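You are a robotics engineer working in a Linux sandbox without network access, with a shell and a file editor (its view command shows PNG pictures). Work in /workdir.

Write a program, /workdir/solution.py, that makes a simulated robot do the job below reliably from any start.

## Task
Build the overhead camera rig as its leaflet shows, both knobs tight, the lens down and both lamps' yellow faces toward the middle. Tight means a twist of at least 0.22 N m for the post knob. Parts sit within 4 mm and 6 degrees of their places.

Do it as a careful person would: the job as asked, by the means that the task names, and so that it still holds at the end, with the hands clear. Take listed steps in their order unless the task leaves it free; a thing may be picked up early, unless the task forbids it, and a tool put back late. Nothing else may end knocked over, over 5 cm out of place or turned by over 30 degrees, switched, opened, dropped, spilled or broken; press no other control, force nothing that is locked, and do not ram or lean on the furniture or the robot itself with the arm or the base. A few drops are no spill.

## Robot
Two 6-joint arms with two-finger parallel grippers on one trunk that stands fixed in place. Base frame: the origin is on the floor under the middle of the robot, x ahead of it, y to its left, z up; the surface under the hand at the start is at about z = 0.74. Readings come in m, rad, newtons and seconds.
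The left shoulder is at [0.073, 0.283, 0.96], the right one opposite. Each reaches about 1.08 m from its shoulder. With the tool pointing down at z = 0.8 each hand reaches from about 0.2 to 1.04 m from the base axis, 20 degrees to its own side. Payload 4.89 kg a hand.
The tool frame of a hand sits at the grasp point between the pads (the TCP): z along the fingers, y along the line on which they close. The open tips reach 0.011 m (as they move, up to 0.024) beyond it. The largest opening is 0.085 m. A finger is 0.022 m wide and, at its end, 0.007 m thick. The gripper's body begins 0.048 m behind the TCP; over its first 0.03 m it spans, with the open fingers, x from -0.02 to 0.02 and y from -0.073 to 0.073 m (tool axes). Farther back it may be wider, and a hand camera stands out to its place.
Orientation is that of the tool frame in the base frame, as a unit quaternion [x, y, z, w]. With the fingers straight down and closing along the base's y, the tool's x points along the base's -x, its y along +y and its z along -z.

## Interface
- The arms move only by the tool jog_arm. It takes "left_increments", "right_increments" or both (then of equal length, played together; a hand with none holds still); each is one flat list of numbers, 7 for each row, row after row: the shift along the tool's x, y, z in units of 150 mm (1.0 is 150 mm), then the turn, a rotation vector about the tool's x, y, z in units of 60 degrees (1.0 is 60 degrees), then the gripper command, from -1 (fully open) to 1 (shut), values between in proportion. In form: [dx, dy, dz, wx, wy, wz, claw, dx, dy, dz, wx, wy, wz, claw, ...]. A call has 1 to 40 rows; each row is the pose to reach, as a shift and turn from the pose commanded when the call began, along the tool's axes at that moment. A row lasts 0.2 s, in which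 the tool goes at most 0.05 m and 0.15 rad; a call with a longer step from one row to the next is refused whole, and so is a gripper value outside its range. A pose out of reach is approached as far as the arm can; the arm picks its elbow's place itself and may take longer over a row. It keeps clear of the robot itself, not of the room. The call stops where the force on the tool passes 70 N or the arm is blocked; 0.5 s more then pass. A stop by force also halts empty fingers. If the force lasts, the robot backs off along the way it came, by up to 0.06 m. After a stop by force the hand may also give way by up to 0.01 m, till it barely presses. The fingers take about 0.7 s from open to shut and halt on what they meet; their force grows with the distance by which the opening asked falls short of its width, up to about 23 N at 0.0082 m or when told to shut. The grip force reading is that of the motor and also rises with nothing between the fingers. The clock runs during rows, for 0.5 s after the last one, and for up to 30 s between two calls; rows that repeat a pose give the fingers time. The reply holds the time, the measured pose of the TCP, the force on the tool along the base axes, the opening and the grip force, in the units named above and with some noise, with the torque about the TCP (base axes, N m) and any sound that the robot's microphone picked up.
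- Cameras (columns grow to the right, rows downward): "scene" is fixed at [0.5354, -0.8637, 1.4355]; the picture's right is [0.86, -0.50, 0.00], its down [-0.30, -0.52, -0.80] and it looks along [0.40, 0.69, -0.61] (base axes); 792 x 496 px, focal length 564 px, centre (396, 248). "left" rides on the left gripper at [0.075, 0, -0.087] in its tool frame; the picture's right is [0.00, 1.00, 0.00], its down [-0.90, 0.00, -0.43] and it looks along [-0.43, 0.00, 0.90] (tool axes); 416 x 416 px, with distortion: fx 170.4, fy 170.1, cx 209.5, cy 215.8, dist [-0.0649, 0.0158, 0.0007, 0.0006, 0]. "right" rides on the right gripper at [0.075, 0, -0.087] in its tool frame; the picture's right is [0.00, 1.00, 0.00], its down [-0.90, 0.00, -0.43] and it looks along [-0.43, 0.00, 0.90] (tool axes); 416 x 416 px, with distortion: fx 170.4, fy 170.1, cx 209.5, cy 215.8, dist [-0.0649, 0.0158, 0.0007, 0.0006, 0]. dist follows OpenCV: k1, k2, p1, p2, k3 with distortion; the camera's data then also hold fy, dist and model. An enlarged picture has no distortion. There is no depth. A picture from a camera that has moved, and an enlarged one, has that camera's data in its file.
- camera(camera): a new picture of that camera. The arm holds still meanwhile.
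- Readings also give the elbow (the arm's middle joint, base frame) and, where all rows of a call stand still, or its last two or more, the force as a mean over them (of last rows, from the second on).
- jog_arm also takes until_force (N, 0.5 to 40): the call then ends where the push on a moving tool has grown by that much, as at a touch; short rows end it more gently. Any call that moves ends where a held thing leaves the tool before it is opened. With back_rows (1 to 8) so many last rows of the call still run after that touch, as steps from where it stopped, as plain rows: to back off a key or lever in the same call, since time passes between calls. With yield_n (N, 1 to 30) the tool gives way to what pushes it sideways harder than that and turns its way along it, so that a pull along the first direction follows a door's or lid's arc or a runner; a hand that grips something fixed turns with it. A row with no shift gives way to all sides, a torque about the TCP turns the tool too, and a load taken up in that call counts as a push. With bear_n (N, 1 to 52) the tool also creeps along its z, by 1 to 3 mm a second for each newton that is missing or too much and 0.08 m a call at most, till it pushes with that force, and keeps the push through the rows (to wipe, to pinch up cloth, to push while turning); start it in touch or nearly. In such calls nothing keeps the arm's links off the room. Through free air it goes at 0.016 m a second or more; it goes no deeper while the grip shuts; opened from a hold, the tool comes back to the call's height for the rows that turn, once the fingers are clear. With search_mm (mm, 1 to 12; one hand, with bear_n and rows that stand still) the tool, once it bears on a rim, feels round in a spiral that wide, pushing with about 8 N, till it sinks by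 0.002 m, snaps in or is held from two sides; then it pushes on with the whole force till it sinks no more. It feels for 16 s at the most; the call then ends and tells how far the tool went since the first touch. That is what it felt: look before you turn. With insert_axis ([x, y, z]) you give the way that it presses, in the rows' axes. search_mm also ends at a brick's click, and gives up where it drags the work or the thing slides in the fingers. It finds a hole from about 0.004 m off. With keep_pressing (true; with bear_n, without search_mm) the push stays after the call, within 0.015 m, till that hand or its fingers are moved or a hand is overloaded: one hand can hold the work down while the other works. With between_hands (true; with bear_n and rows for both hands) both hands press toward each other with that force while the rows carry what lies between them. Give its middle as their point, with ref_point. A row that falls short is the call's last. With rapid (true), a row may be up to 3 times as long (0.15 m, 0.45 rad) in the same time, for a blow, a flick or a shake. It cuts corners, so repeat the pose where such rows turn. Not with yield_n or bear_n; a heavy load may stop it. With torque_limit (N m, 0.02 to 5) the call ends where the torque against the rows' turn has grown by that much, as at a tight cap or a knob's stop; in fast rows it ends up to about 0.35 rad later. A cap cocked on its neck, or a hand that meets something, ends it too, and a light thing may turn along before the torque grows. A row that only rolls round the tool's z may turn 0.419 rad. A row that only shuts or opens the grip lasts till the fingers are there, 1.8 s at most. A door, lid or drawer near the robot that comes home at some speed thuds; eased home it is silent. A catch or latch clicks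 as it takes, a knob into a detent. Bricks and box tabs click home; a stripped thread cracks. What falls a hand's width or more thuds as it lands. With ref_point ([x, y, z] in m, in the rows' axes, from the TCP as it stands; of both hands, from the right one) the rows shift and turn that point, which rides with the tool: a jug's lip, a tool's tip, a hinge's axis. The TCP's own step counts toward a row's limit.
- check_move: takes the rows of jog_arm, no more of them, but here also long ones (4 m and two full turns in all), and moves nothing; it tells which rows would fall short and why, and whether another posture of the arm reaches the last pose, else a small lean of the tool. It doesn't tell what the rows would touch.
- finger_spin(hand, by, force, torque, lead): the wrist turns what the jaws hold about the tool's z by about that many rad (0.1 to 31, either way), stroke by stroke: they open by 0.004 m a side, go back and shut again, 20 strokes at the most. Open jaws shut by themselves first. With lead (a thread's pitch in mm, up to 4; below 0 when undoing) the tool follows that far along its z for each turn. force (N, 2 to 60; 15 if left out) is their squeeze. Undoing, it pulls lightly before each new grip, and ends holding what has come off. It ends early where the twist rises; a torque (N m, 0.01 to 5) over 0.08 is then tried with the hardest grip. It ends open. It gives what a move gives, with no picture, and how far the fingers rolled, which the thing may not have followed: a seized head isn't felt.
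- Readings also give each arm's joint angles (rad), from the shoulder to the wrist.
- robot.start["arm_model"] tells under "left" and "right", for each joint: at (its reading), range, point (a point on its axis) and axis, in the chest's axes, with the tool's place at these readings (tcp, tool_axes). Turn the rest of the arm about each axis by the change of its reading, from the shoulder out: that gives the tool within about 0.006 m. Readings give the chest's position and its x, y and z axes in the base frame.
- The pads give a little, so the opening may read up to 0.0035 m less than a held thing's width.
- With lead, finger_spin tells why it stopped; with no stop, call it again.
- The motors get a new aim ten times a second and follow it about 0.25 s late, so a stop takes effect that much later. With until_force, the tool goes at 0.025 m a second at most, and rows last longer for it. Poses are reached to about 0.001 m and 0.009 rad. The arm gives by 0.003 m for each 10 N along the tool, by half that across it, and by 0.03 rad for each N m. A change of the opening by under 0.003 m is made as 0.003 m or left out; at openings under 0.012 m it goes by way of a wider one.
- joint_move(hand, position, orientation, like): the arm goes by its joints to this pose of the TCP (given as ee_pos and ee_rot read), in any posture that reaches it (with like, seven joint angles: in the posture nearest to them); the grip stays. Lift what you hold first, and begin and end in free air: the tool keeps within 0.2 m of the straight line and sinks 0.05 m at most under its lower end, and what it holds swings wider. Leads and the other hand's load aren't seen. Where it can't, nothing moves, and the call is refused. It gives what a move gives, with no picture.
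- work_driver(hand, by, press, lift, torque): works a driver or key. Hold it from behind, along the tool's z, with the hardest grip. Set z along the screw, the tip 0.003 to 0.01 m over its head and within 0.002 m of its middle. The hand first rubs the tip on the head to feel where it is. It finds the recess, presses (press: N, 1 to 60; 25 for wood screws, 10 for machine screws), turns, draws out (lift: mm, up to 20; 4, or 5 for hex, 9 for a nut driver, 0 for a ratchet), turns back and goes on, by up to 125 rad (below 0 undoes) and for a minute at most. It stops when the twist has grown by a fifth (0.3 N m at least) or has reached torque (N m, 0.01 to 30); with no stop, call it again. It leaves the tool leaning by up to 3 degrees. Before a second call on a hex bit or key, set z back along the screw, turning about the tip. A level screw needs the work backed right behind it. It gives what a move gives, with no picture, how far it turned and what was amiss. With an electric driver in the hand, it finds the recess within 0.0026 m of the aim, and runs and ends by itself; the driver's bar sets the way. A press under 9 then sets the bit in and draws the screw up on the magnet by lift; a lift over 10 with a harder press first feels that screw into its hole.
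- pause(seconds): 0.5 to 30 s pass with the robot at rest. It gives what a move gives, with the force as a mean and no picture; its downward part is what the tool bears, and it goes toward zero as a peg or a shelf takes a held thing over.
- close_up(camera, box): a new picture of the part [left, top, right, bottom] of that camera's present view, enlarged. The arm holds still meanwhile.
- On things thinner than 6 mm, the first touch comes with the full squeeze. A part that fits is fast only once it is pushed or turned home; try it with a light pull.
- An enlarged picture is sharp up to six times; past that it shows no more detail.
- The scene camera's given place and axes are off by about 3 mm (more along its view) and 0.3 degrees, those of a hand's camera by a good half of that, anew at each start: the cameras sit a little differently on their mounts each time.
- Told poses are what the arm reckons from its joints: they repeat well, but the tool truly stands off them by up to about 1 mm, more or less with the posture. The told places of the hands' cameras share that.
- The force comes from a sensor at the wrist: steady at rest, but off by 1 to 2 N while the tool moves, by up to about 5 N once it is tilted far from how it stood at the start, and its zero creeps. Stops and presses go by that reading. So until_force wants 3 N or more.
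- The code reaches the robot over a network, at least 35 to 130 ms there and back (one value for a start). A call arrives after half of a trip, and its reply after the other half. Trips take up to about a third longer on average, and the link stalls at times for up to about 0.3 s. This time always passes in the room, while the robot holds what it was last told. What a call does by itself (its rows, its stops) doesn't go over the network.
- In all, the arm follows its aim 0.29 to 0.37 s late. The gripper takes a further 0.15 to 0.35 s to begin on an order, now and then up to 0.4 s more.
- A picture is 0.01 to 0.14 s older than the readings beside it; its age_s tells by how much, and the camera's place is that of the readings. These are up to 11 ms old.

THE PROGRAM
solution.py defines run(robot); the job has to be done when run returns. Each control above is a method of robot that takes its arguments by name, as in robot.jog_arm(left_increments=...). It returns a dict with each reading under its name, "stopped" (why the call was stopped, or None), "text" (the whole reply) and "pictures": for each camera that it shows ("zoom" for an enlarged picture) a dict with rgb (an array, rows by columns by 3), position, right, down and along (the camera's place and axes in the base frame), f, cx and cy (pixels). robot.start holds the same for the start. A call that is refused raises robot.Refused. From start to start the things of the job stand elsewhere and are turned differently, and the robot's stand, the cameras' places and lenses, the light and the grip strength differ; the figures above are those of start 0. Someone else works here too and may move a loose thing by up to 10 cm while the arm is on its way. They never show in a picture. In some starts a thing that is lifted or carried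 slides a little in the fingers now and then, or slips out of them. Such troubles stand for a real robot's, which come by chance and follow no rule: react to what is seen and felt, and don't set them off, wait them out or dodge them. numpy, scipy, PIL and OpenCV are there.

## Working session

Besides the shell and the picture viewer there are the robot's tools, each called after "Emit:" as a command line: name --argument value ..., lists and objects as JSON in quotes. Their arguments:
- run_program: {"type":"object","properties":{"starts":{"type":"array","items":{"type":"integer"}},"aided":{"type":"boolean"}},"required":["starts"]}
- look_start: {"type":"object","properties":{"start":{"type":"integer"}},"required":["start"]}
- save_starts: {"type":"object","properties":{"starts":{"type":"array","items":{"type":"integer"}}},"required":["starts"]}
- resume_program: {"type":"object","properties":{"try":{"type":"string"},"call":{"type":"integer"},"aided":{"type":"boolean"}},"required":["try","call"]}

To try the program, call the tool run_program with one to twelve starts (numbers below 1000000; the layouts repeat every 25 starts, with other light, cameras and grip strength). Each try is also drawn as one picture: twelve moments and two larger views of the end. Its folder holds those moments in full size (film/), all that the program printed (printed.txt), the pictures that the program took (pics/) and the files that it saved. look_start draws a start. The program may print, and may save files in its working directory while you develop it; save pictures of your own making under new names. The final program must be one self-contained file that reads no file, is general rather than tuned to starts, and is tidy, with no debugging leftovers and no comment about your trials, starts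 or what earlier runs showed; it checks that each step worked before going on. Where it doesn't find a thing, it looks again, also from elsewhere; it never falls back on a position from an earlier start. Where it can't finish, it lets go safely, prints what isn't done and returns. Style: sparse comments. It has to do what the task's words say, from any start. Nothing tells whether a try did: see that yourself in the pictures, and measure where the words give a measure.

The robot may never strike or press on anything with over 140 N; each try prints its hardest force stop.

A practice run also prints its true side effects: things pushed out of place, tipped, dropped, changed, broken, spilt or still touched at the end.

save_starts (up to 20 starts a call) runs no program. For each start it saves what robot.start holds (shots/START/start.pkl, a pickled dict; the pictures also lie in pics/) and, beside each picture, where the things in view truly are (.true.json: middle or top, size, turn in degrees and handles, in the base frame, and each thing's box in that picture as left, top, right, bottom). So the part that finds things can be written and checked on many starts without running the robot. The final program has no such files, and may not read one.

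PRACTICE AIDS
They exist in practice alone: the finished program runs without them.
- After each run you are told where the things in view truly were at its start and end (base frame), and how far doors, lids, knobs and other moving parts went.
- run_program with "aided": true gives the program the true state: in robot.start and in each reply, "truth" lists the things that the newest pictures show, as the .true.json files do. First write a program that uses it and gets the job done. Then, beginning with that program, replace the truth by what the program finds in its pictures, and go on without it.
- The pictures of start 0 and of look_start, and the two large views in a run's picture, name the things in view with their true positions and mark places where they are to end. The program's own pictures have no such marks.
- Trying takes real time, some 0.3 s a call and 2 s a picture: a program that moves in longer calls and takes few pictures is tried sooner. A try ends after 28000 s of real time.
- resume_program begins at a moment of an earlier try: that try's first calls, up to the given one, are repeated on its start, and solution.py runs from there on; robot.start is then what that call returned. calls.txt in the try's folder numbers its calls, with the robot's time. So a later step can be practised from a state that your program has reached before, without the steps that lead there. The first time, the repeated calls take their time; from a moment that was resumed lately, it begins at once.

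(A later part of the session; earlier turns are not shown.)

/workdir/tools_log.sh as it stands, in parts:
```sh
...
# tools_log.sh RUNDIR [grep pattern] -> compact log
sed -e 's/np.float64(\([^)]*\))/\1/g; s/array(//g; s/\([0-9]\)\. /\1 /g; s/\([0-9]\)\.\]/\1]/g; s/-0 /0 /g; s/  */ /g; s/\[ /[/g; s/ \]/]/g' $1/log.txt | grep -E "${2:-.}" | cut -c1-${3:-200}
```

Emit:
run_program --starts '[120,121,122,123,124,127,128,129,130,131]'

```text
start 120: the program ran to its end; ended at 1485 s after 656 calls; force stops 0; side effects: none; picture: runs/045_start120/film.png
truly, at the start (base frame, m): rig base middle [0.839, -0.078, 0.76], turned -89.0 degrees; prop dish middle [0.837, -0.493, 0.756], turned -39.0 degrees; cross bar middle [0.707, -0.152, 0.754], turned -86.0 degrees; square post middle [0.876, 0.357, 0.75], turned -87.0 degrees; camera cradle middle [1.013, -0.15, 0.75], turned 53.0 degrees; pocket camera middle [0.838, -0.36, 0.766], turned 114.0 degrees; diffuser hood middle [0.963, 0.229, 0.756], turned 64.0 degrees; microphone middle [0.65, -0.355, 0.773], turned 89.0 degrees; video lamp middle [0.699, 0.136, 0.781], turned 175.0 degrees; microphone windscreen middle [0.964, -0.38, 0.761], turned 21.0 degrees; diffuser hood middle [0.881, 0.154, 0.756], turned 140.0 degrees; square post middle [0.812, 0.278, 0.75], turned -106.0 degrees; video lamp middle [0.652, 0.298, 0.781], turned -25.0 degrees; post knob middle [0.719, -0.371, 0.75], turned 59.0 degrees; post knob middle [0.995, -0.282, 0.75], turned -35.0 degrees; chili relish pot middle [0.677, 0.51, 0.758], turned -90.0 degrees
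truly, at the end (base frame, m): rig base middle [0.831, -0.079, 0.76], turned -85.0 degrees; prop dish middle [0.851, -0.077, 0.768], turned -3.0 degrees; cross bar middle [0.851, -0.077, 0.936], turned -85.0 degrees; square post middle [0.864, -0.227, 0.848], turned -177.0 degrees; camera cradle middle [0.851, -0.077, 0.942], turned 95.0 degrees; pocket camera middle [0.851, -0.077, 0.944], turned -85.0 degrees; diffuser hood middle [0.804, -0.188, 0.82], turned 5.0 degrees; microphone middle [0.86, -0.177, 0.965], turned 94.0 degrees; video lamp middle [0.805, -0.187, 0.793], turned -175.0 degrees; microphone windscreen middle [0.861, -0.176, 0.993], turned 27.0 degrees; diffuser hood middle [0.787, 0.022, 0.82], turned -174.0 degrees; square post middle [0.837, 0.072, 0.848], turned -87.0 degrees; video lamp middle [0.786, 0.022, 0.793], turned 6.0 degrees; post knob middle [0.864, -0.227, 0.942], turned 34.0 degrees; post knob middle [0.837, 0.072, 0.942], turned 32.0 degrees; artichoke fritter middle [0.677, 0.61, 0.758], turned -114.0 degrees
The rig is built.

start 121: the program ran to its end; ended at 1415 s after 628 calls; force stops 0; side effects: none; picture: runs/045_start121/film.png
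truly, at the start (base frame, m): rig base middle [0.859, -0.046, 0.76], turned -93.0 degrees; prop dish middle [1.049, -0.143, 0.756], turned -35.0 degrees; cross bar middle [0.716, -0.083, 0.754], turned -92.0 degrees; square post middle [0.758, 0.326, 0.75], turned -93.0 degrees; camera cradle middle [0.83, -0.33, 0.75], turned -72.0 degrees; pocket camera middle [0.685, -0.311, 0.766], turned -11.0 degrees; diffuser hood middle [0.874, 0.384, 0.756], turned 176.0 degrees; microphone middle [1.065, -0.398, 0.773], turned 132.0 degrees; video lamp middle [0.685, 0.131, 0.781], turned -53.0 degrees; microphone windscreen middle [0.919, -0.491, 0.761], turned -26.0 degrees; diffuser hood middle [0.799, 0.192, 0.756], turned 11.0 degrees; square post middle [0.812, 0.272, 0.75], turned -88.0 degrees; video lamp middle [0.704, 0.224, 0.781], turned -9.0 degrees; post knob middle [0.951, -0.314, 0.75], turned -148.0 degrees; post knob middle [0.67, -0.492, 0.75], turned -63.0 degrees; chili relish pot middle [0.677, 0.51, 0.758], turned -90.0 degrees
truly, at the end (base frame, m): rig base middle [0.82, -0.049, 0.76], turned -90.0 degrees; prop dish middle [0.841, -0.049, 0.768], turned -5.0 degrees; cross bar middle [0.84, -0.05, 0.936], turned -90.0 degrees; square post middle [0.84, -0.199, 0.848], turned -92.0 degrees; camera cradle middle [0.84, -0.05, 0.942], turned 90.0 degrees; pocket camera middle [0.84, -0.051, 0.944], turned -90.0 degrees; diffuser hood middle [0.786, 0.055, 0.82], turned -180.0 degrees; microphone middle [0.841, -0.15, 0.965], turned 148.0 degrees; video lamp middle [0.785, -0.154, 0.793], turned 180.0 degrees; microphone windscreen middle [0.841, -0.151, 0.993], turned 4.0 degrees; diffuser hood middle [0.785, -0.154, 0.82], turned 0.0 degrees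; square post middle [0.84, 0.1, 0.848], turned -92.0 degrees; video lamp middle [0.786, 0.055, 0.793], turned 0.0 degrees; post knob middle [0.84, 0.1, 0.942], turned 168.0 degrees; post knob middle [0.84, -0.199, 0.942], turned -42.0 degrees; artichoke fritter middle [0.677, 0.61, 0.758], turned -114.0 degrees
The rig is built.

start 122: the program ran to its end; ended at 1433 s after 682 calls; force stops 0; side effects: none; picture: runs/045_start122/film.png
truly, at the start (base frame, m): rig base middle [0.822, -0.153, 0.76], turned -91.0 degrees; prop dish middle [1.03, -0.212, 0.756], turned 179.0 degrees; cross bar middle [0.697, -0.097, 0.754], turned -90.0 degrees; square post middle [0.755, 0.316, 0.75], turned -113.0 degrees; camera cradle middle [0.925, -0.449, 0.75], turned -10.0 degrees; pocket camera middle [0.714, -0.411, 0.766], turned -103.0 degrees; diffuser hood middle [0.929, 0.079, 0.756], turned -24.0 degrees; microphone middle [0.722, -0.507, 0.773], turned -117.0 degrees; video lamp middle [0.945, 0.221, 0.781], turned -35.0 degrees; microphone windscreen middle [0.811, -0.521, 0.761], turned 106.0 degrees; diffuser hood middle [0.963, -0.042, 0.756], turned -115.0 degrees; square post middle [0.785, 0.175, 0.75], turned -81.0 degrees; video lamp middle [0.639, 0.133, 0.781], turned -150.0 degrees; post knob middle [0.623, -0.561, 0.75], turned 151.0 degrees; post knob middle [0.634, -0.428, 0.75], turned -63.0 degrees; chili relish pot middle [0.677, 0.46, 0.758], turned -90.0 degrees
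truly, at the end (base frame, m): rig base middle [0.828, -0.073, 0.76], turned -84.0 degrees; prop dish middle [0.849, -0.071, 0.768], turned -116.0 degrees; cross bar middle [0.848, -0.072, 0.936], turned -84.0 degrees; square post middle [0.863, -0.221, 0.848], turned -176.0 degrees; camera cradle middle [0.848, -0.072, 0.942], turned 96.0 degrees; pocket camera middle [0.848, -0.071, 0.944], turned -84.0 degrees; diffuser hood middle [0.782, 0.027, 0.82], turned 6.0 degrees; microphone middle [0.858, -0.171, 0.965], turned -97.0 degrees; video lamp middle [0.783, 0.027, 0.793], turned 6.0 degrees; microphone windscreen middle [0.859, -0.171, 0.993], turned 127.0 degrees; diffuser hood middle [0.805, -0.181, 0.82], turned -174.0 degrees; square post middle [0.833, 0.078, 0.848], turned -86.0 degrees; video lamp middle [0.804, -0.181, 0.793], turned -174.0 degrees; post knob middle [0.833, 0.078, 0.942], turned 171.0 degrees; post knob middle [0.863, -0.221, 0.942], turned -116.0 degrees; artichoke fritter middle [0.677, 0.63, 0.758], turned -73.0 degrees
Trouble: the bar does not show in the fingers
The rig is built.

start 123: the program ran to its end; ended at 1973 s after 1277 calls; force stops 0; side effects: none; picture: runs/045_start123/film.png
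truly, at the start (base frame, m): rig base middle [0.917, -0.077, 0.76], turned 93.0 degrees; prop dish middle [1.035, -0.332, 0.756], turned 17.0 degrees; cross bar middle [0.78, -0.121, 0.754], turned -87.0 degrees; square post middle [0.82, 0.276, 0.75], turned -88.0 degrees; camera cradle middle [0.702, -0.512, 0.75], turned 76.0 degrees; pocket camera middle [0.696, -0.339, 0.766], turned -98.0 degrees; diffuser hood middle [0.916, 0.337, 0.756], turned 99.0 degrees; microphone middle [0.938, -0.527, 0.773], turned -9.0 degrees; video lamp middle [0.732, 0.176, 0.781], turned 5.0 degrees; microphone windscreen middle [0.87, -0.547, 0.761], turned 49.0 degrees; diffuser hood middle [0.835, 0.156, 0.756], turned -165.0 degrees; square post middle [0.855, 0.222, 0.75], turned -90.0 degrees; video lamp middle [0.694, 0.101, 0.781], turned 71.0 degrees; post knob middle [0.912, -0.357, 0.75], turned -102.0 degrees; post knob middle [0.836, -0.425, 0.75], turned 32.0 degrees; chili relish pot middle [0.727, 0.46, 0.758], turned -90.0 degrees
truly, at the end (base frame, m): rig base middle [0.863, -0.08, 0.76], turned 96.0 degrees; prop dish middle [0.844, -0.082, 0.768], turned 80.0 degrees; cross bar middle [0.704, -0.162, 0.754], turned 90.0 degrees; square post middle [0.858, -0.231, 0.848], turned -175.0 degrees; camera cradle middle [0.702, -0.512, 0.75], turned 76.0 degrees; pocket camera middle [0.824, -0.341, 0.766], turned 0.0 degrees; diffuser hood middle [0.887, 0.028, 0.82], turned -174.0 degrees; microphone middle [0.938, -0.527, 0.773], turned -9.0 degrees; video lamp middle [0.888, 0.028, 0.793], turned 6.0 degrees; microphone windscreen middle [0.87, -0.547, 0.761], turned 49.0 degrees; diffuser hood middle [0.908, -0.18, 0.82], turned -174.0 degrees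; square post middle [0.791, 0.16, 0.75], turned 90.0 degrees; video lamp middle [0.908, -0.181, 0.793], turned -174.0 degrees; post knob middle [0.836, -0.425, 0.75], turned 32.0 degrees; artichoke fritter middle [0.727, 0.63, 0.758], turned -73.0 degrees; artichoke fritter middle [0.727, 0.56, 0.758], turned -114.0 degrees
Trouble: the dish does not show in the fingers
Trouble: the post cannot be put as it is held
Trouble: the post has left the fingers
Trouble: the post does not go into its seat
Trouble: the post does not go into its seat
Trouble: the post does not go into its seat
Trouble: the post does not go into its seat
Not done: post, bar, knob, knob, cradle, camera, microphone, windscreen

start 124: the program ran to its end; ended at 1510 s after 658 calls; force stops 0; side effects: none; picture: runs/045_start124/film.png
truly, at the start (base frame, m): rig base middle [0.856, -0.036, 0.76], turned -97.0 degrees; prop dish middle [1.009, -0.283, 0.756], turned 94.0 degrees; cross bar middle [0.704, -0.101, 0.754], turned -91.0 degrees; square post middle [0.742, 0.351, 0.75], turned -87.0 degrees; camera cradle middle [0.872, -0.367, 0.75], turned 172.0 degrees; pocket camera middle [0.726, -0.47, 0.766], turned 97.0 degrees; diffuser hood middle [0.826, 0.204, 0.756], turned -141.0 degrees; microphone middle [0.646, -0.187, 0.773], turned 103.0 degrees; video lamp middle [0.925, 0.174, 0.781], turned 0.0 degrees; microphone windscreen middle [0.68, -0.346, 0.761], turned -65.0 degrees; diffuser hood middle [0.719, 0.18, 0.756], turned 65.0 degrees; square post middle [0.798, 0.287, 0.75], turned -86.0 degrees; video lamp middle [0.855, 0.425, 0.781], turned -90.0 degrees; post knob middle [1.036, -0.113, 0.75], turned -27.0 degrees; post knob middle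 [1.006, -0.378, 0.75], turned 146.0 degrees; chili relish pot middle [0.677, 0.51, 0.758], turned -90.0 degrees
truly, at the end (base frame, m): rig base middle [0.831, -0.038, 0.76], turned -90.0 degrees; prop dish middle [0.852, -0.038, 0.768], turned 152.0 degrees; cross bar middle [0.851, -0.038, 0.936], turned -90.0 degrees; square post middle [0.85, -0.188, 0.848], turned -92.0 degrees; camera cradle middle [0.852, -0.037, 0.942], turned -90.0 degrees; pocket camera middle [0.852, -0.038, 0.944], turned -90.0 degrees; diffuser hood middle [0.797, 0.067, 0.82], turned -180.0 degrees; microphone middle [0.852, -0.138, 0.965], turned 102.0 degrees; video lamp middle [0.797, 0.067, 0.793], turned 0.0 degrees; microphone windscreen middle [0.852, -0.138, 0.993], turned -51.0 degrees; diffuser hood middle [0.796, -0.144, 0.82], turned -1.0 degrees; square post middle [0.852, 0.111, 0.848], turned -92.0 degrees; video lamp middle [0.796, -0.144, 0.793], turned 179.0 degrees; post knob middle [0.85, -0.188, 0.942], turned -118.0 degrees; post knob middle [0.852, 0.111, 0.942], turned 169.0 degrees; artichoke fritter middle [0.677, 0.61, 0.758], turned -114.0 degrees
The rig is built.

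start 127: the program ran to its end; ended at 1627 s after 703 calls; force stops 0; side effects: none; picture: runs/045_start127/film.png
truly, at the start (base frame, m): rig base middle [0.879, -0.161, 0.76], turned -83.0 degrees; prop dish middle [1.092, -0.409, 0.756], turned -77.0 degrees; cross bar middle [0.703, -0.081, 0.754], turned -91.0 degrees; square post middle [0.795, 0.219, 0.75], turned -88.0 degrees; camera cradle middle [0.761, -0.437, 0.75], turned -86.0 degrees; pocket camera middle [0.907, -0.428, 0.766], turned 102.0 degrees; diffuser hood middle [0.944, 0.195, 0.756], turned 174.0 degrees; microphone middle [0.743, -0.328, 0.773], turned 75.0 degrees; video lamp middle [0.928, 0.066, 0.781], turned 104.0 degrees; microphone windscreen middle [0.686, -0.433, 0.761], turned 5.0 degrees; diffuser hood middle [0.786, 0.291, 0.756], turned -91.0 degrees; square post middle [0.793, 0.175, 0.75], turned -90.0 degrees; video lamp middle [0.801, 0.121, 0.781], turned -149.0 degrees; post knob middle [1.079, -0.317, 0.75], turned 93.0 degrees; post knob middle [0.894, -0.536, 0.75], turned -29.0 degrees; chili relish pot middle [0.677, 0.41, 0.758], turned -90.0 degrees
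truly, at the end (base frame, m): rig base middle [0.8, -0.112, 0.76], turned -84.0 degrees; prop dish middle [0.82, -0.11, 0.768], turned -56.0 degrees; cross bar middle [0.82, -0.111, 0.936], turned -84.0 degrees; square post middle [0.804, 0.039, 0.848], turned -86.0 degrees; camera cradle middle [0.82, -0.11, 0.942], turned 96.0 degrees; pocket camera middle [0.82, -0.109, 0.944], turned -84.0 degrees; diffuser hood middle [0.776, -0.22, 0.82], turned -174.0 degrees; microphone middle [0.831, -0.21, 0.965], turned 81.0 degrees; video lamp middle [0.754, -0.012, 0.793], turned 6.0 degrees; microphone windscreen middle [0.831, -0.209, 0.993], turned 27.0 degrees; diffuser hood middle [0.755, -0.012, 0.82], turned -174.0 degrees; square post middle [0.835, -0.259, 0.848], turned -86.0 degrees; video lamp middle [0.776, -0.22, 0.793], turned -174.0 degrees; post knob middle [0.804, 0.039, 0.942], turned 102.0 degrees; post knob middle [0.835, -0.259, 0.942], turned -39.0 degrees; artichoke fritter middle [0.677, 0.58, 0.758], turned -73.0 degrees
Trouble: the post is not where it was
The rig is built.

start 128: the program ran to its end; ended at 1439 s after 630 calls; force stops 0; side effects: none; picture: runs/045_start128/film.png
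truly, at the start (base frame, m): rig base middle [0.888, -0.088, 0.76], turned -88.0 degrees; prop dish middle [0.95, -0.479, 0.756], turned -5.0 degrees; cross bar middle [0.69, -0.113, 0.754], turned -87.0 degrees; square post middle [0.75, 0.34, 0.75], turned -73.0 degrees; camera cradle middle [0.771, -0.352, 0.75], turned -88.0 degrees; pocket camera middle [0.706, -0.482, 0.766], turned -163.0 degrees; diffuser hood middle [0.93, 0.176, 0.756], turned 6.0 degrees; microphone middle [0.675, -0.337, 0.773], turned 77.0 degrees; video lamp middle [0.701, 0.128, 0.781], turned 58.0 degrees; microphone windscreen middle [0.903, -0.313, 0.761], turned 55.0 degrees; diffuser hood middle [0.706, 0.432, 0.756], turned 68.0 degrees; square post middle [0.815, 0.263, 0.75], turned -90.0 degrees; video lamp middle [0.814, 0.189, 0.781], turned 11.0 degrees; post knob middle [1.066, -0.363, 0.75], turned 25.0 degrees; post knob middle [1.012, -0.281, 0.75], turned 12.0 degrees; chili relish pot middle [0.677, 0.51, 0.758], turned -90.0 degrees
truly, at the end (base frame, m): rig base middle [0.832, -0.072, 0.76], turned -84.0 degrees; prop dish middle [0.853, -0.069, 0.768], turned 15.0 degrees; cross bar middle [0.852, -0.07, 0.936], turned -84.0 degrees; square post middle [0.868, -0.219, 0.848], turned -176.0 degrees; camera cradle middle [0.852, -0.07, 0.942], turned 96.0 degrees; pocket camera middle [0.851, -0.069, 0.944], turned -84.0 degrees; diffuser hood middle [0.808, -0.181, 0.82], turned 6.0 degrees; microphone middle [0.862, -0.169, 0.965], turned 83.0 degrees; video lamp middle [0.808, -0.181, 0.793], turned -174.0 degrees; microphone windscreen middle [0.862, -0.169, 0.993], turned 49.0 degrees; diffuser hood middle [0.785, 0.028, 0.82], turned 6.0 degrees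; square post middle [0.836, 0.079, 0.848], turned -86.0 degrees; video lamp middle [0.786, 0.028, 0.793], turned 6.0 degrees; post knob middle [0.836, 0.079, 0.942], turned -46.0 degrees; post knob middle [0.868, -0.219, 0.942], turned 28.0 degrees; artichoke fritter middle [0.677, 0.61, 0.758], turned -114.0 degrees
The rig is built.

start 129: the program ran to its end; ended at 1529 s after 678 calls; force stops 0; side effects: none; picture: runs/045_start129/film.png
truly, at the start (base frame, m): rig base middle [0.861, -0.143, 0.76], turned -88.0 degrees; prop dish middle [1.06, -0.554, 0.756], turned 98.0 degrees; cross bar middle [0.723, -0.25, 0.754], turned -90.0 degrees; square post middle [0.888, 0.265, 0.75], turned -56.0 degrees; camera cradle middle [1.046, -0.271, 0.75], turned -43.0 degrees; pocket camera middle [0.931, -0.477, 0.766], turned -20.0 degrees; diffuser hood middle [0.667, 0.088, 0.756], turned -175.0 degrees; microphone middle [0.73, -0.542, 0.773], turned 18.0 degrees; video lamp middle [0.749, 0.269, 0.781], turned -45.0 degrees; microphone windscreen middle [0.639, -0.248, 0.761], turned -178.0 degrees; diffuser hood middle [0.893, 0.128, 0.756], turned 69.0 degrees; square post middle [0.732, 0.161, 0.75], turned -85.0 degrees; video lamp middle [0.666, -0.048, 0.781], turned -88.0 degrees; post knob middle [0.9, -0.387, 0.75], turned 17.0 degrees; post knob middle [0.828, -0.446, 0.75], turned 16.0 degrees; chili relish pot middle [0.677, 0.41, 0.758], turned -90.0 degrees
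truly, at the end (base frame, m): rig base middle [0.813, -0.112, 0.76], turned -84.0 degrees; prop dish middle [0.833, -0.109, 0.768], turned 179.0 degrees; cross bar middle [0.833, -0.11, 0.936], turned -84.0 degrees; square post middle [0.817, 0.039, 0.848], turned -86.0 degrees; camera cradle middle [0.833, -0.109, 0.942], turned 96.0 degrees; pocket camera middle [0.833, -0.109, 0.944], turned -84.0 degrees; diffuser hood middle [0.79, -0.22, 0.82], turned -174.0 degrees; microphone middle [0.844, -0.209, 0.965], turned 39.0 degrees; video lamp middle [0.767, -0.011, 0.793], turned 6.0 degrees; microphone windscreen middle [0.844, -0.209, 0.993], turned -171.0 degrees; diffuser hood middle [0.766, -0.011, 0.82], turned 6.0 degrees; square post middle [0.848, -0.259, 0.848], turned -176.0 degrees; video lamp middle [0.789, -0.22, 0.793], turned -174.0 degrees; post knob middle [0.848, -0.259, 0.942], turned -113.0 degrees; post knob middle [0.817, 0.039, 0.942], turned 31.0 degrees; artichoke fritter middle [0.677, 0.58, 0.758], turned -73.0 degrees
The rig is built.

start 130: the program ran to its end; ended at 1446 s after 631 calls; force stops 0; side effects: none; picture: runs/045_start130/film.png
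truly, at the start (base frame, m): rig base middle [0.845, -0.041, 0.76], turned -94.0 degrees; prop dish middle [0.951, -0.301, 0.756], turned -174.0 degrees; cross bar middle [0.707, -0.075, 0.754], turned -90.0 degrees; square post middle [0.758, 0.368, 0.75], turned -120.0 degrees; camera cradle middle [0.802, -0.436, 0.75], turned 98.0 degrees; pocket camera middle [0.697, -0.345, 0.766], turned 157.0 degrees; diffuser hood middle [0.997, -0.126, 0.756], turned 18.0 degrees; microphone middle [0.919, -0.432, 0.773], turned -92.0 degrees; video lamp middle [0.719, 0.196, 0.781], turned 3.0 degrees; microphone windscreen middle [1.018, -0.432, 0.761], turned 0.0 degrees; diffuser hood middle [0.638, 0.12, 0.756], turned 101.0 degrees; square post middle [0.812, 0.27, 0.75], turned -95.0 degrees; video lamp middle [0.894, 0.186, 0.781], turned 179.0 degrees; post knob middle [0.71, -0.473, 0.75], turned 81.0 degrees; post knob middle [0.814, -0.273, 0.75], turned -120.0 degrees
truly, at the end (base frame, m): rig base middle [0.831, -0.04, 0.76], turned -90.0 degrees; prop dish middle [0.852, -0.04, 0.768], turned -145.0 degrees; cross bar middle [0.851, -0.041, 0.936], turned -90.0 degrees; square post middle [0.852, 0.109, 0.848], turned -92.0 degrees; camera cradle middle [0.851, -0.042, 0.942], turned -90.0 degrees; pocket camera middle [0.851, -0.042, 0.944], turned -90.0 degrees; diffuser hood middle [0.797, -0.145, 0.82], turned -1.0 degrees; microphone middle [0.851, -0.142, 0.965], turned -62.0 degrees; video lamp middle [0.796, 0.065, 0.793], turned 0.0 degrees; microphone windscreen middle [0.851, -0.142, 0.993], turned 31.0 degrees; diffuser hood middle [0.796, 0.064, 0.82], turned 180.0 degrees; square post middle [0.851, -0.19, 0.848], turned -92.0 degrees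; video lamp middle [0.796, -0.145, 0.793], turned 180.0 degrees; post knob middle [0.851, -0.19, 0.942], turned 101.0 degrees; post knob middle [0.852, 0.109, 0.942], turned -48.0 degrees; artichoke fritter middle [0.677, 0.61, 0.758], turned -114.0 degrees
The rig is built.

start 131: the program ran to its end; ended at 1454 s after 674 calls; force stops 0; side effects: none; picture: runs/045_start131/film.png
truly, at the start (base frame, m): rig base middle [0.859, -0.135, 0.76], turned -85.0 degrees; prop dish middle [0.91, -0.393, 0.756], turned -157.0 degrees; cross bar middle [0.707, -0.175, 0.754], turned -90.0 degrees; square post middle [0.772, 0.24, 0.75], turned -84.0 degrees; camera cradle middle [0.793, -0.426, 0.75], turned -93.0 degrees; pocket camera middle [0.683, -0.436, 0.766], turned 58.0 degrees; diffuser hood middle [0.936, 0.311, 0.756], turned -86.0 degrees; microphone middle [0.649, -0.178, 0.773], turned -124.0 degrees; video lamp middle [0.709, 0.087, 0.781], turned -97.0 degrees; microphone windscreen middle [0.882, -0.552, 0.761], turned 139.0 degrees; diffuser hood middle [0.925, 0.125, 0.756], turned 135.0 degrees; square post middle [0.778, 0.191, 0.75], turned -89.0 degrees; video lamp middle [0.926, 0.21, 0.781], turned -51.0 degrees; post knob middle [0.646, -0.572, 0.75], turned 10.0 degrees; post knob middle [0.968, -0.595, 0.75], turned -122.0 degrees; chili relish pot middle [0.677, 0.41, 0.758], turned -90.0 degrees
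truly, at the end (base frame, m): rig base middle [0.83, -0.072, 0.76], turned -84.0 degrees; prop dish middle [0.851, -0.069, 0.768], turned -137.0 degrees; cross bar middle [0.85, -0.07, 0.936], turned -83.0 degrees; square post middle [0.866, -0.219, 0.848], turned -176.0 degrees; camera cradle middle [0.85, -0.07, 0.942], turned -84.0 degrees; pocket camera middle [0.85, -0.069, 0.944], turned -84.0 degrees; diffuser hood middle [0.783, 0.028, 0.82], turned 6.0 degrees; microphone middle [0.862, -0.169, 0.965], turned -133.0 degrees; video lamp middle [0.807, -0.18, 0.793], turned -174.0 degrees; microphone windscreen middle [0.862, -0.169, 0.993], turned 159.0 degrees; diffuser hood middle [0.806, -0.18, 0.82], turned -174.0 degrees; square post middle [0.833, 0.08, 0.848], turned -86.0 degrees; video lamp middle [0.784, 0.028, 0.793], turned 6.0 degrees; post knob middle [0.866, -0.219, 0.942], turned -40.0 degrees; post knob middle [0.833, 0.08, 0.942], turned -116.0 degrees; artichoke fritter middle [0.677, 0.58, 0.758], turned -73.0 degrees
Trouble: the hood is not where it was
The rig is built.
```

```bash
cd /workdir; awk '/MOUNT post/{f=1} f' runs/045_start123/log.txt | sed 's/np.float64//g; s/np.int64//g' | grep -vE "last|base seen|dish seen|at seat" | cut -c1-150 | head -130
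```

```text
[424] MOUNT post 2.12 1 lean [20, 70] t 694.3
[430]   fixed base 0.58 651 [-0.6 -0.6 -0.9 -4.6  4.6 -3.2] [0.  0.1 0.1]
[434]   loose post [(0.45), (0.41)] [ 0.9  0.3  0.4 -0.   0.   0.3]
[440]   grip left 0.02 0.02 [-0.1  0.  -0.2 -0.2 -0.6  1.7]
[442]   load  [(0.8), (0.83), (0.89)] [ 0.  -0.  -0.   0.  -0.3 -0.1] 0.02
[444]   load  [(0.55), (0.58), (0.59)] [ 0.  -0.   0.  -0.3 -0.3  0. ] 0.02
[446]   load  [(0.61), (0.64), (0.64)] [ 0.  -0.   0.  -0.2 -0.2  0. ] 0.02
[449]   probe [0. 0.] [-0.3 -0.1 32.8  1.7 -0.7  2. ] -> 0.5 True
[456]   fixed post 0.53 858 [-0.3  0.1  0.3  2.   3.4 -2.1] [0.1 0.3 0.2]
[456]   VERIFY post 0.53 [-0.3  0.1  0.3] 0.3
[456] MOUNT post 1.75 1 lean [10, 80] t 767.5
[462]   fixed base 0.55 724 [ 1.1 -0.1 -1.6 -2.1 -0.7 -2.6] [0.1 0.  0. ]
[466]   loose post [(0.52), (0.46)] [ 1.   0.2 -1.3 -0.   0.  -2.2]
[472]   grip left 0.02 0.02 [ 0.1 -0.8 -0.5  1.  -3.2 -0.5]
[474]   load  [(0.74), (0.77), (0.78)] [-0.  -0.   0.   0.   0.6  0.1] 0.02
[474] PRINT Trouble: the post cannot be put as it is held
[476]   load  [(0.72), (0.75), (0.75)] [-0.  -0.   0.   0.   0.6  0.2] 0.02
[477] STOP jog_arm stopped in row 5 (left hand): the held thing left the tool; the commanded pose is now the measured one
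[477] aside failed the post has left the fingers
[525] rough [('post', (0.67), array([836.8, 221.1, 751. ]), array([-1.,  0., -0.]))]
[534] found [('post', (0.62), array([837. , 221.2, 750.5]), array([-1.,  0., -0.]))]
[534] MOUNT post 1.12 1 lean [20, 70] t 871.1
[540]   fixed base 0.52 655 [ 0.4 -0.3 -1.4  4.2  0.6 -4.2] [0.1 0.  0. ]
[544]   loose post [(0.7), (0.64)] [-0.1  0.3  0.7 -0.   0.  -0.7]
[554]   grip left 0.02 0.02 [-0.4 -0.4 -0.4  0.8  5.9  2.2]
[556]   load  [(0.75), (0.79), (0.76)] [ 0.  -0.  -0.   0.1 -0.1  0.5] 0.02
[557] TEXT ['heard: thud', 'stopped in row 18 (left hand): the held thing left the tool; the commanded pose is now the measured one']
[557] STOP jog_arm stopped in row 18 (left hand): the held thing left the tool; the commanded pose is now the measured one
[557] PRINT Trouble: the post has left the fingers
[605] rough [('post', (0.51), array([963.3, 141.1, 752.4]), array([-1., -0.,  0.]))]
[612] found [('post', (0.56), array([944.5, 137.9, 751.3]), array([-1.,  0.,  0.]))]
[612] MOUNT post 1.14 1 lean [20, 70] t 990.3
[618]   fixed base 0.54 738 [ 0.2 -0.4 -1.5 -0.1  0.1 -4.3] [0.1 0.  0. ]
[623]   loose post [(0.71), (0.66)] [ 0.1 -0.6 -0.4 -0.  -0.   0.8]
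[629]   grip left 0.02 0.02 [ 0.  -0.5 -0.8 -1.   1.  -1.6]
[631]   load  [(0.81), (0.82), (0.83)] [-0.   0.   0.  -0.   0.2 -0.2] 0.02
[633]   load  [(0.68), (0.67), (0.68)] [-0.   0.  -0.   0.1  0.1 -0. ] 0.02
[635]   load  [(0.72), (0.74), (0.74)] [-0.  -0.  -0.   0.   0.2  0. ] 0.02
[637]   probe [0. 0.] [-0.1 -0.5 32.9 -2.8 -0.1  1.1] -> 25.3 True
[638] STOP jog_arm stopped in row 2 (left hand): it sank and bears again, or is held from two sides; the commanded pose is now the measured one
[638]   search [  0.3   0.2  19.5 -13.7  -5.1   5.9]
[639]   load  [(0.81), (0.81), (0.81)] [-0.  -0.   0.  -0.3  0.   0. ] 0.02
[641]   load  [(0.72), (0.74), (0.73)] [-0.  -0.  -0.  -0.4  0.2  0. ] 0.02
[644]   probe [1.7 0.2] [ 1.5 -0.3 33.2 -1.4  0.8  5.5] -> 25.5 True
[646]   load  [(0.7), (0.72), (0.72)] [-0.  -0.  -0.  -0.4  0.2  0. ] 0.02
[648]   probe [-1.7 -0.2] [-2.1  0.3 33.3  0.6  1.2 -4. ] -> 25.3 True
[650]   load  [(0.7), (0.71), (0.72)] [-0.  -0.  -0.  -0.5  0.2  0.1] 0.02
[653]   probe [0.7 1.5] [ 0.7  2.1 33.4 -0.6  0.2 -1.5] -> 25.7 True
[655]   load  [(0.7), (0.71), (0.71)] [-0.  -0.  -0.  -0.4  0.2  0. ] 0.02
[658]   probe [-0.7 -1.5] [-0.8 -2.  32.6 -2.3  0.8  4.5] -> 25.6 True
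[660]   load  [(0.71), (0.72), (0.74)] [-0.  -0.  -0.  -0.5  0.2  0.1] 0.02
[664]   probe [-1.   1.4] [-0.5  1.4 32.7 -1.2 -0.2  3.2] -> 25.5 True
[666]   load  [(0.72), (0.73), (0.74)] [-0.  -0.  -0.  -0.4  0.2  0. ] 0.02
[669]   probe [ 1.  -1.4] [ 1.  -1.9 33.1 -2.  -1.2  5.4] -> 25.4 True
[671]   load  [(0.7), (0.71), (0.74)] [-0.  -0.  -0.  -0.5  0.2  0.1] 0.02
[673]   probe [3.2 0.3] [ 3.   0.3 32.5  1.3  3.3 -1.5] -> 25.4 True
[675]   load  [(0.7), (0.72), (0.7)] [-0.  -0.  -0.  -0.5  0.2  0.1] 0.02
[677]   probe [2.4 2.1] [ 2.6  1.6 32.5  4.   3.  -1.8] -> 25.3 True
[679]   load  [(0.71), (0.72), (0.73)] [-0.  -0.  -0.  -0.4  0.2  0. ] 0.02
[685]   probe [0.7 3.1] [ 0.4  2.6 32.6 -2.3  2.8 -1. ] -> 25.4 True
[687]   load  [(0.72), (0.73), (0.74)] [-0.  -0.  -0.  -0.5  0.2  0.1] 0.02
[693]   probe [-1.3  2.9] [-1.4  2.8 33.7  3.6 -1.5 -1.9] -> 25.6 True
[695]   load  [(0.72), (0.74), (0.74)] [-0.  -0.  -0.  -0.6  0.2  0.1] 0.02
[697]   probe [-2.8  1.6] [-2.1  1.9 32.8  1.3  0.  -3.1] -> 25.4 True
[699]   load  [(0.72), (0.74), (0.74)] [-0.  -0.  -0.  -0.5  0.2  0. ] 0.02
[704]   probe [-3.2 -0.3] [-3.   0.5 33.3  3.2  2.7 -2. ] -> 25.3 True
[706]   load  [(0.71), (0.72), (0.73)] [-0.  -0.  -0.  -0.5  0.2  0.1] 0.02
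[709]   probe [-2.4 -2.1] [-2.7 -2.  33.4  3.3  0.8 -1.9] -> 25.3 True
[711]   load  [(0.71), (0.71), (0.73)] [-0.  -0.  -0.  -0.5  0.2  0.1] 0.02
[714]   probe [-0.7 -3.1] [-0.7 -3.1 33.  -3.9  4.5 -0.7] -> 25.6 True
[716]   load  [(0.7), (0.71), (0.74)] [-0.  -0.  -0.  -0.6  0.2  0.1] 0.02
[719]   probe [ 1.3 -2.9] [ 1.5 -2.9 33.  -0.  -3.  -2.7] -> 25.8 True
[721]   load  [(0.71), (0.73), (0.74)] [-0.  -0.  -0.  -0.6  0.2  0.1] 0.02
[723]   probe [ 2.8 -1.6] [ 2.4 -1.7 33.3  1.2 -1.5 -1.7] -> 25.4 True
[725]   load  [(0.72), (0.74), (0.74)] [-0.  -0.  -0.  -0.6  0.2  0.1] 0.02
[725] PRINT Trouble: the post does not go into its seat
[727]   load  [(0.66), (0.67), (0.67)] [-0.  -0.  -0.  -0.6  0.1  0.1] 0.02
[729]   load  [(0.75), (0.78), (0.81)] [-0.  -0.   0.   0.1  0.2  0.5] 0.02
[731]   load  [(0.77), (0.8), (0.83)] [-0.  -0.   0.   0.1  0.2  0.5] 0.02
[732]   set down 0.0007 [-2.   1.5  1.1]
[739]   loose post [(0.55), (0.48)] [ 0.8 -0.4  1.5  0.  -0.   2. ]
[784] MOUNT post 1.11 1 lean [20, 70] t 1238.5
[791]   fixed base 0.53 658 [ 0.6 -0.2 -1.4  3.9  0.1 -4.1] [0.1 0.  0. ]
[795]   loose post [(0.69), (0.6)] [ 0.1  0.   0.5 -0.  -0.  -0.3]
[804]   grip left 0.02 0.02 [ 0.4  0.1  0.1  0.8 -1.   2.6]
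[806]   load  [(0.77), (0.79), (0.77)] [ 0.  -0.  -0.   0.1 -0.   0.6] 0.02
[808]   load  [(0.65), (0.68), (0.72)] [ 0.  -0.   0.  -0.3 -0.2  0. ] 0.02
[810]   load  [(0.69), (0.7), (0.72)] [ 0.  -0.   0.  -0.3 -0.1  0.1] 0.02
[814]   probe [0. 0.] [ 0.2  0.4 33.5  1.9  4.3  3.3] -> 25.7 True
[815] STOP jog_arm stopped in row 2 (left hand): it sank and bears again, or is held from two sides; the commanded pose is now the measured one
[815]   search [ -3.6   0.2  19.6   8.9 -13.3  -0.9]
[816]   load  [(0.73), (0.76), (0.8)] [ 0.  -0.   0.  -0.3 -0.1  0.1] 0.02
[818]   load SUNK [(0.57), (0.7), (0.72)] [  0.1  -0.1   0.5  -1.4 -10.    0.4] 0.02
[820]   probe [1.7 0.2] [ 2.3  0.  33.2 -2.7 -3.4  0.2] -> 26.1 True
[822]   load  [(0.7), (0.72), (0.74)] [ 0.   0.  -0.   0.  -0.1 -0. ] 0.02
[825]   probe [-1.7 -0.2] [-1.7 -0.1 33.3  1.9 -2.1  0.4] -> 25.7 True
[827]   load  [(0.7), (0.71), (0.72)] [ 0. -0. -0. -0. -0.  0.] 0.02
[831]   probe [0.7 1.6] [ 0.8  1.6 33.5  2.3 -0.6  0.5] -> 26.1 True
[833]   load  [(0.72), (0.74), (0.75)] [ 0.  0. -0. -0. -0. -0.] 0.02
[836]   probe [-0.7 -1.6] [-0.5 -1.5 32.8  2.3  2.4  0.4] -> 26.2 True
[838]   load  [(0.71), (0.71), (0.73)] [ 0.  -0.  -0.  -0.1 -0.   0. ] 0.02
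[840]   probe [-1.   1.4] [-0.6  1.6 32.9 -0.6 -3.   1.1] -> 26.2 True
[842]   load  [(0.7), (0.71), (0.72)] [ 0. -0. -0. -0. -0.  0.] 0.02
[845]   probe [ 1.  -1.4] [ 1.2 -1.5 32.9 -0.4 -4.4 -2. ] -> 26.0 True
[847]   load  [(0.7), (0.71), (0.72)] [ 0.  -0.  -0.  -0.1 -0.   0. ] 0.02
[850]   probe [3.2 0.3] [ 3.8  0.3 33.4 -1.7 -2.4  2.7] -> 25.7 True
[852]   load  [(0.69), (0.71), (0.74)] [ 0.  0. -0.  0. -0. -0.] 0.02
[855]   probe [2.4 2.1] [ 3.   2.4 33.1  2.8  1.7  1.1] -> 26.2 True
[857]   load  [(0.72), (0.74), (0.75)] [ 0.  0. -0. -0. -0. -0.] 0.02
[859]   probe [0.7 3.1] [ 1.4  3.  32.8 -3.1 -1.1 -0. ] -> 26.0 True
[861]   load  [(0.7), (0.73), (0.76)] [ 0.  -0.  -0.  -0.1 -0.  -0. ] 0.02
[864]   probe [-1.3  2.9] [-1.2  3.3 33.2  2.7  0.3  1.8] -> 26.1 True
[866]   load  [(0.69), (0.7), (0.72)] [ 0.  0. -0. -0. -0. -0.] 0.02
[868]   probe [-2.8  1.6] [-2.5  2.4 33.2 -2.9 -4.   3.5] -> 26.2 True
[870]   load  [(0.71), (0.73), (0.75)] [ 0.  0. -0.  0. -0. -0.] 0.02
[874]   probe [-3.2 -0.3] [-3.1  0.1 33.  -2.8 -3.7  2.6] -> 25.3 True
[876]   load  [(0.69), (0.7), (0.73)] [ 0.  0. -0. -0.  0. -0.] 0.02
[879]   probe [-2.4 -2.1] [-2.4 -1.3 33.3  2.3  0.1 -5.7] -> 26.2 True
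[881]   load  [(0.72), (0.73), (0.74)] [ 0.  0. -0. -0. -0.  0.] 0.02
[884]   probe [-0.7 -3.1] [-0.4 -2.9 33.1 -1.5 -2.  -1.2] -> 25.9 True
[886]   load  [(0.72), (0.72), (0.73)] [ 0. -0. -0. -0. -0.  0.] 0.02
[888]   probe [ 1.3 -2.9] [ 0.4 -3.5 33.4 -0.4 -3.   1.2] -> 25.9 True
[890]   load  [(0.7), (0.72), (0.71)] [ 0.  -0.  -0.  -0.1 -0.   0. ] 0.02
[893]   probe [ 2.8 -1.6] [ 2.  -1.5 33.2 -0.4 -3.   1.7] -> 26.1 True
[895]   load  [(0.7), (0.71), (0.72)] [ 0.  -0.  -0.  -0.1 -0.   0. ] 0.02
[895] PRINT Trouble: the post does not go into its seat
[897]   load  [(0.65), (0.66), (0.68)] [ 0.  -0.   0.  -0.1 -0.1  0. ] 0.02
[899]   load  [(0.79), (0.79), (0.77)] [ 0.   0.   0.  -0.   0.  -0.1] 0.02
[901]   load  [(0.82), (0.82), (0.78)] [-0.   0.   0.  -0.   0.1 -0.1] 0.02
[902]   set down 0.0029 [-2.5  2.2  0.6]
```

```bash
cd /workdir && ls runs/045_start123/film; sed -n '636,640p' runs/045_start123/calls.txt | cut -c1-400; python3 tools_fits.py runs/045_start123 /tmp/a.png 618r 635r 639r 641r
```

```text
00_0s.png
01_75s.png
02_120s.png
03_200s.png
04_313s.png
05_441s.png
06_684s.png
07_906s.png
08_1122s.png
09_1392s.png
10_1626s.png
11_1973s.png
636 1057.5 s jog_arm
637 1060.1 s jog_arm
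638 1065.3 s jog_arm
639 1065.3 s close_up
640 1067.2 s jog_arm
```

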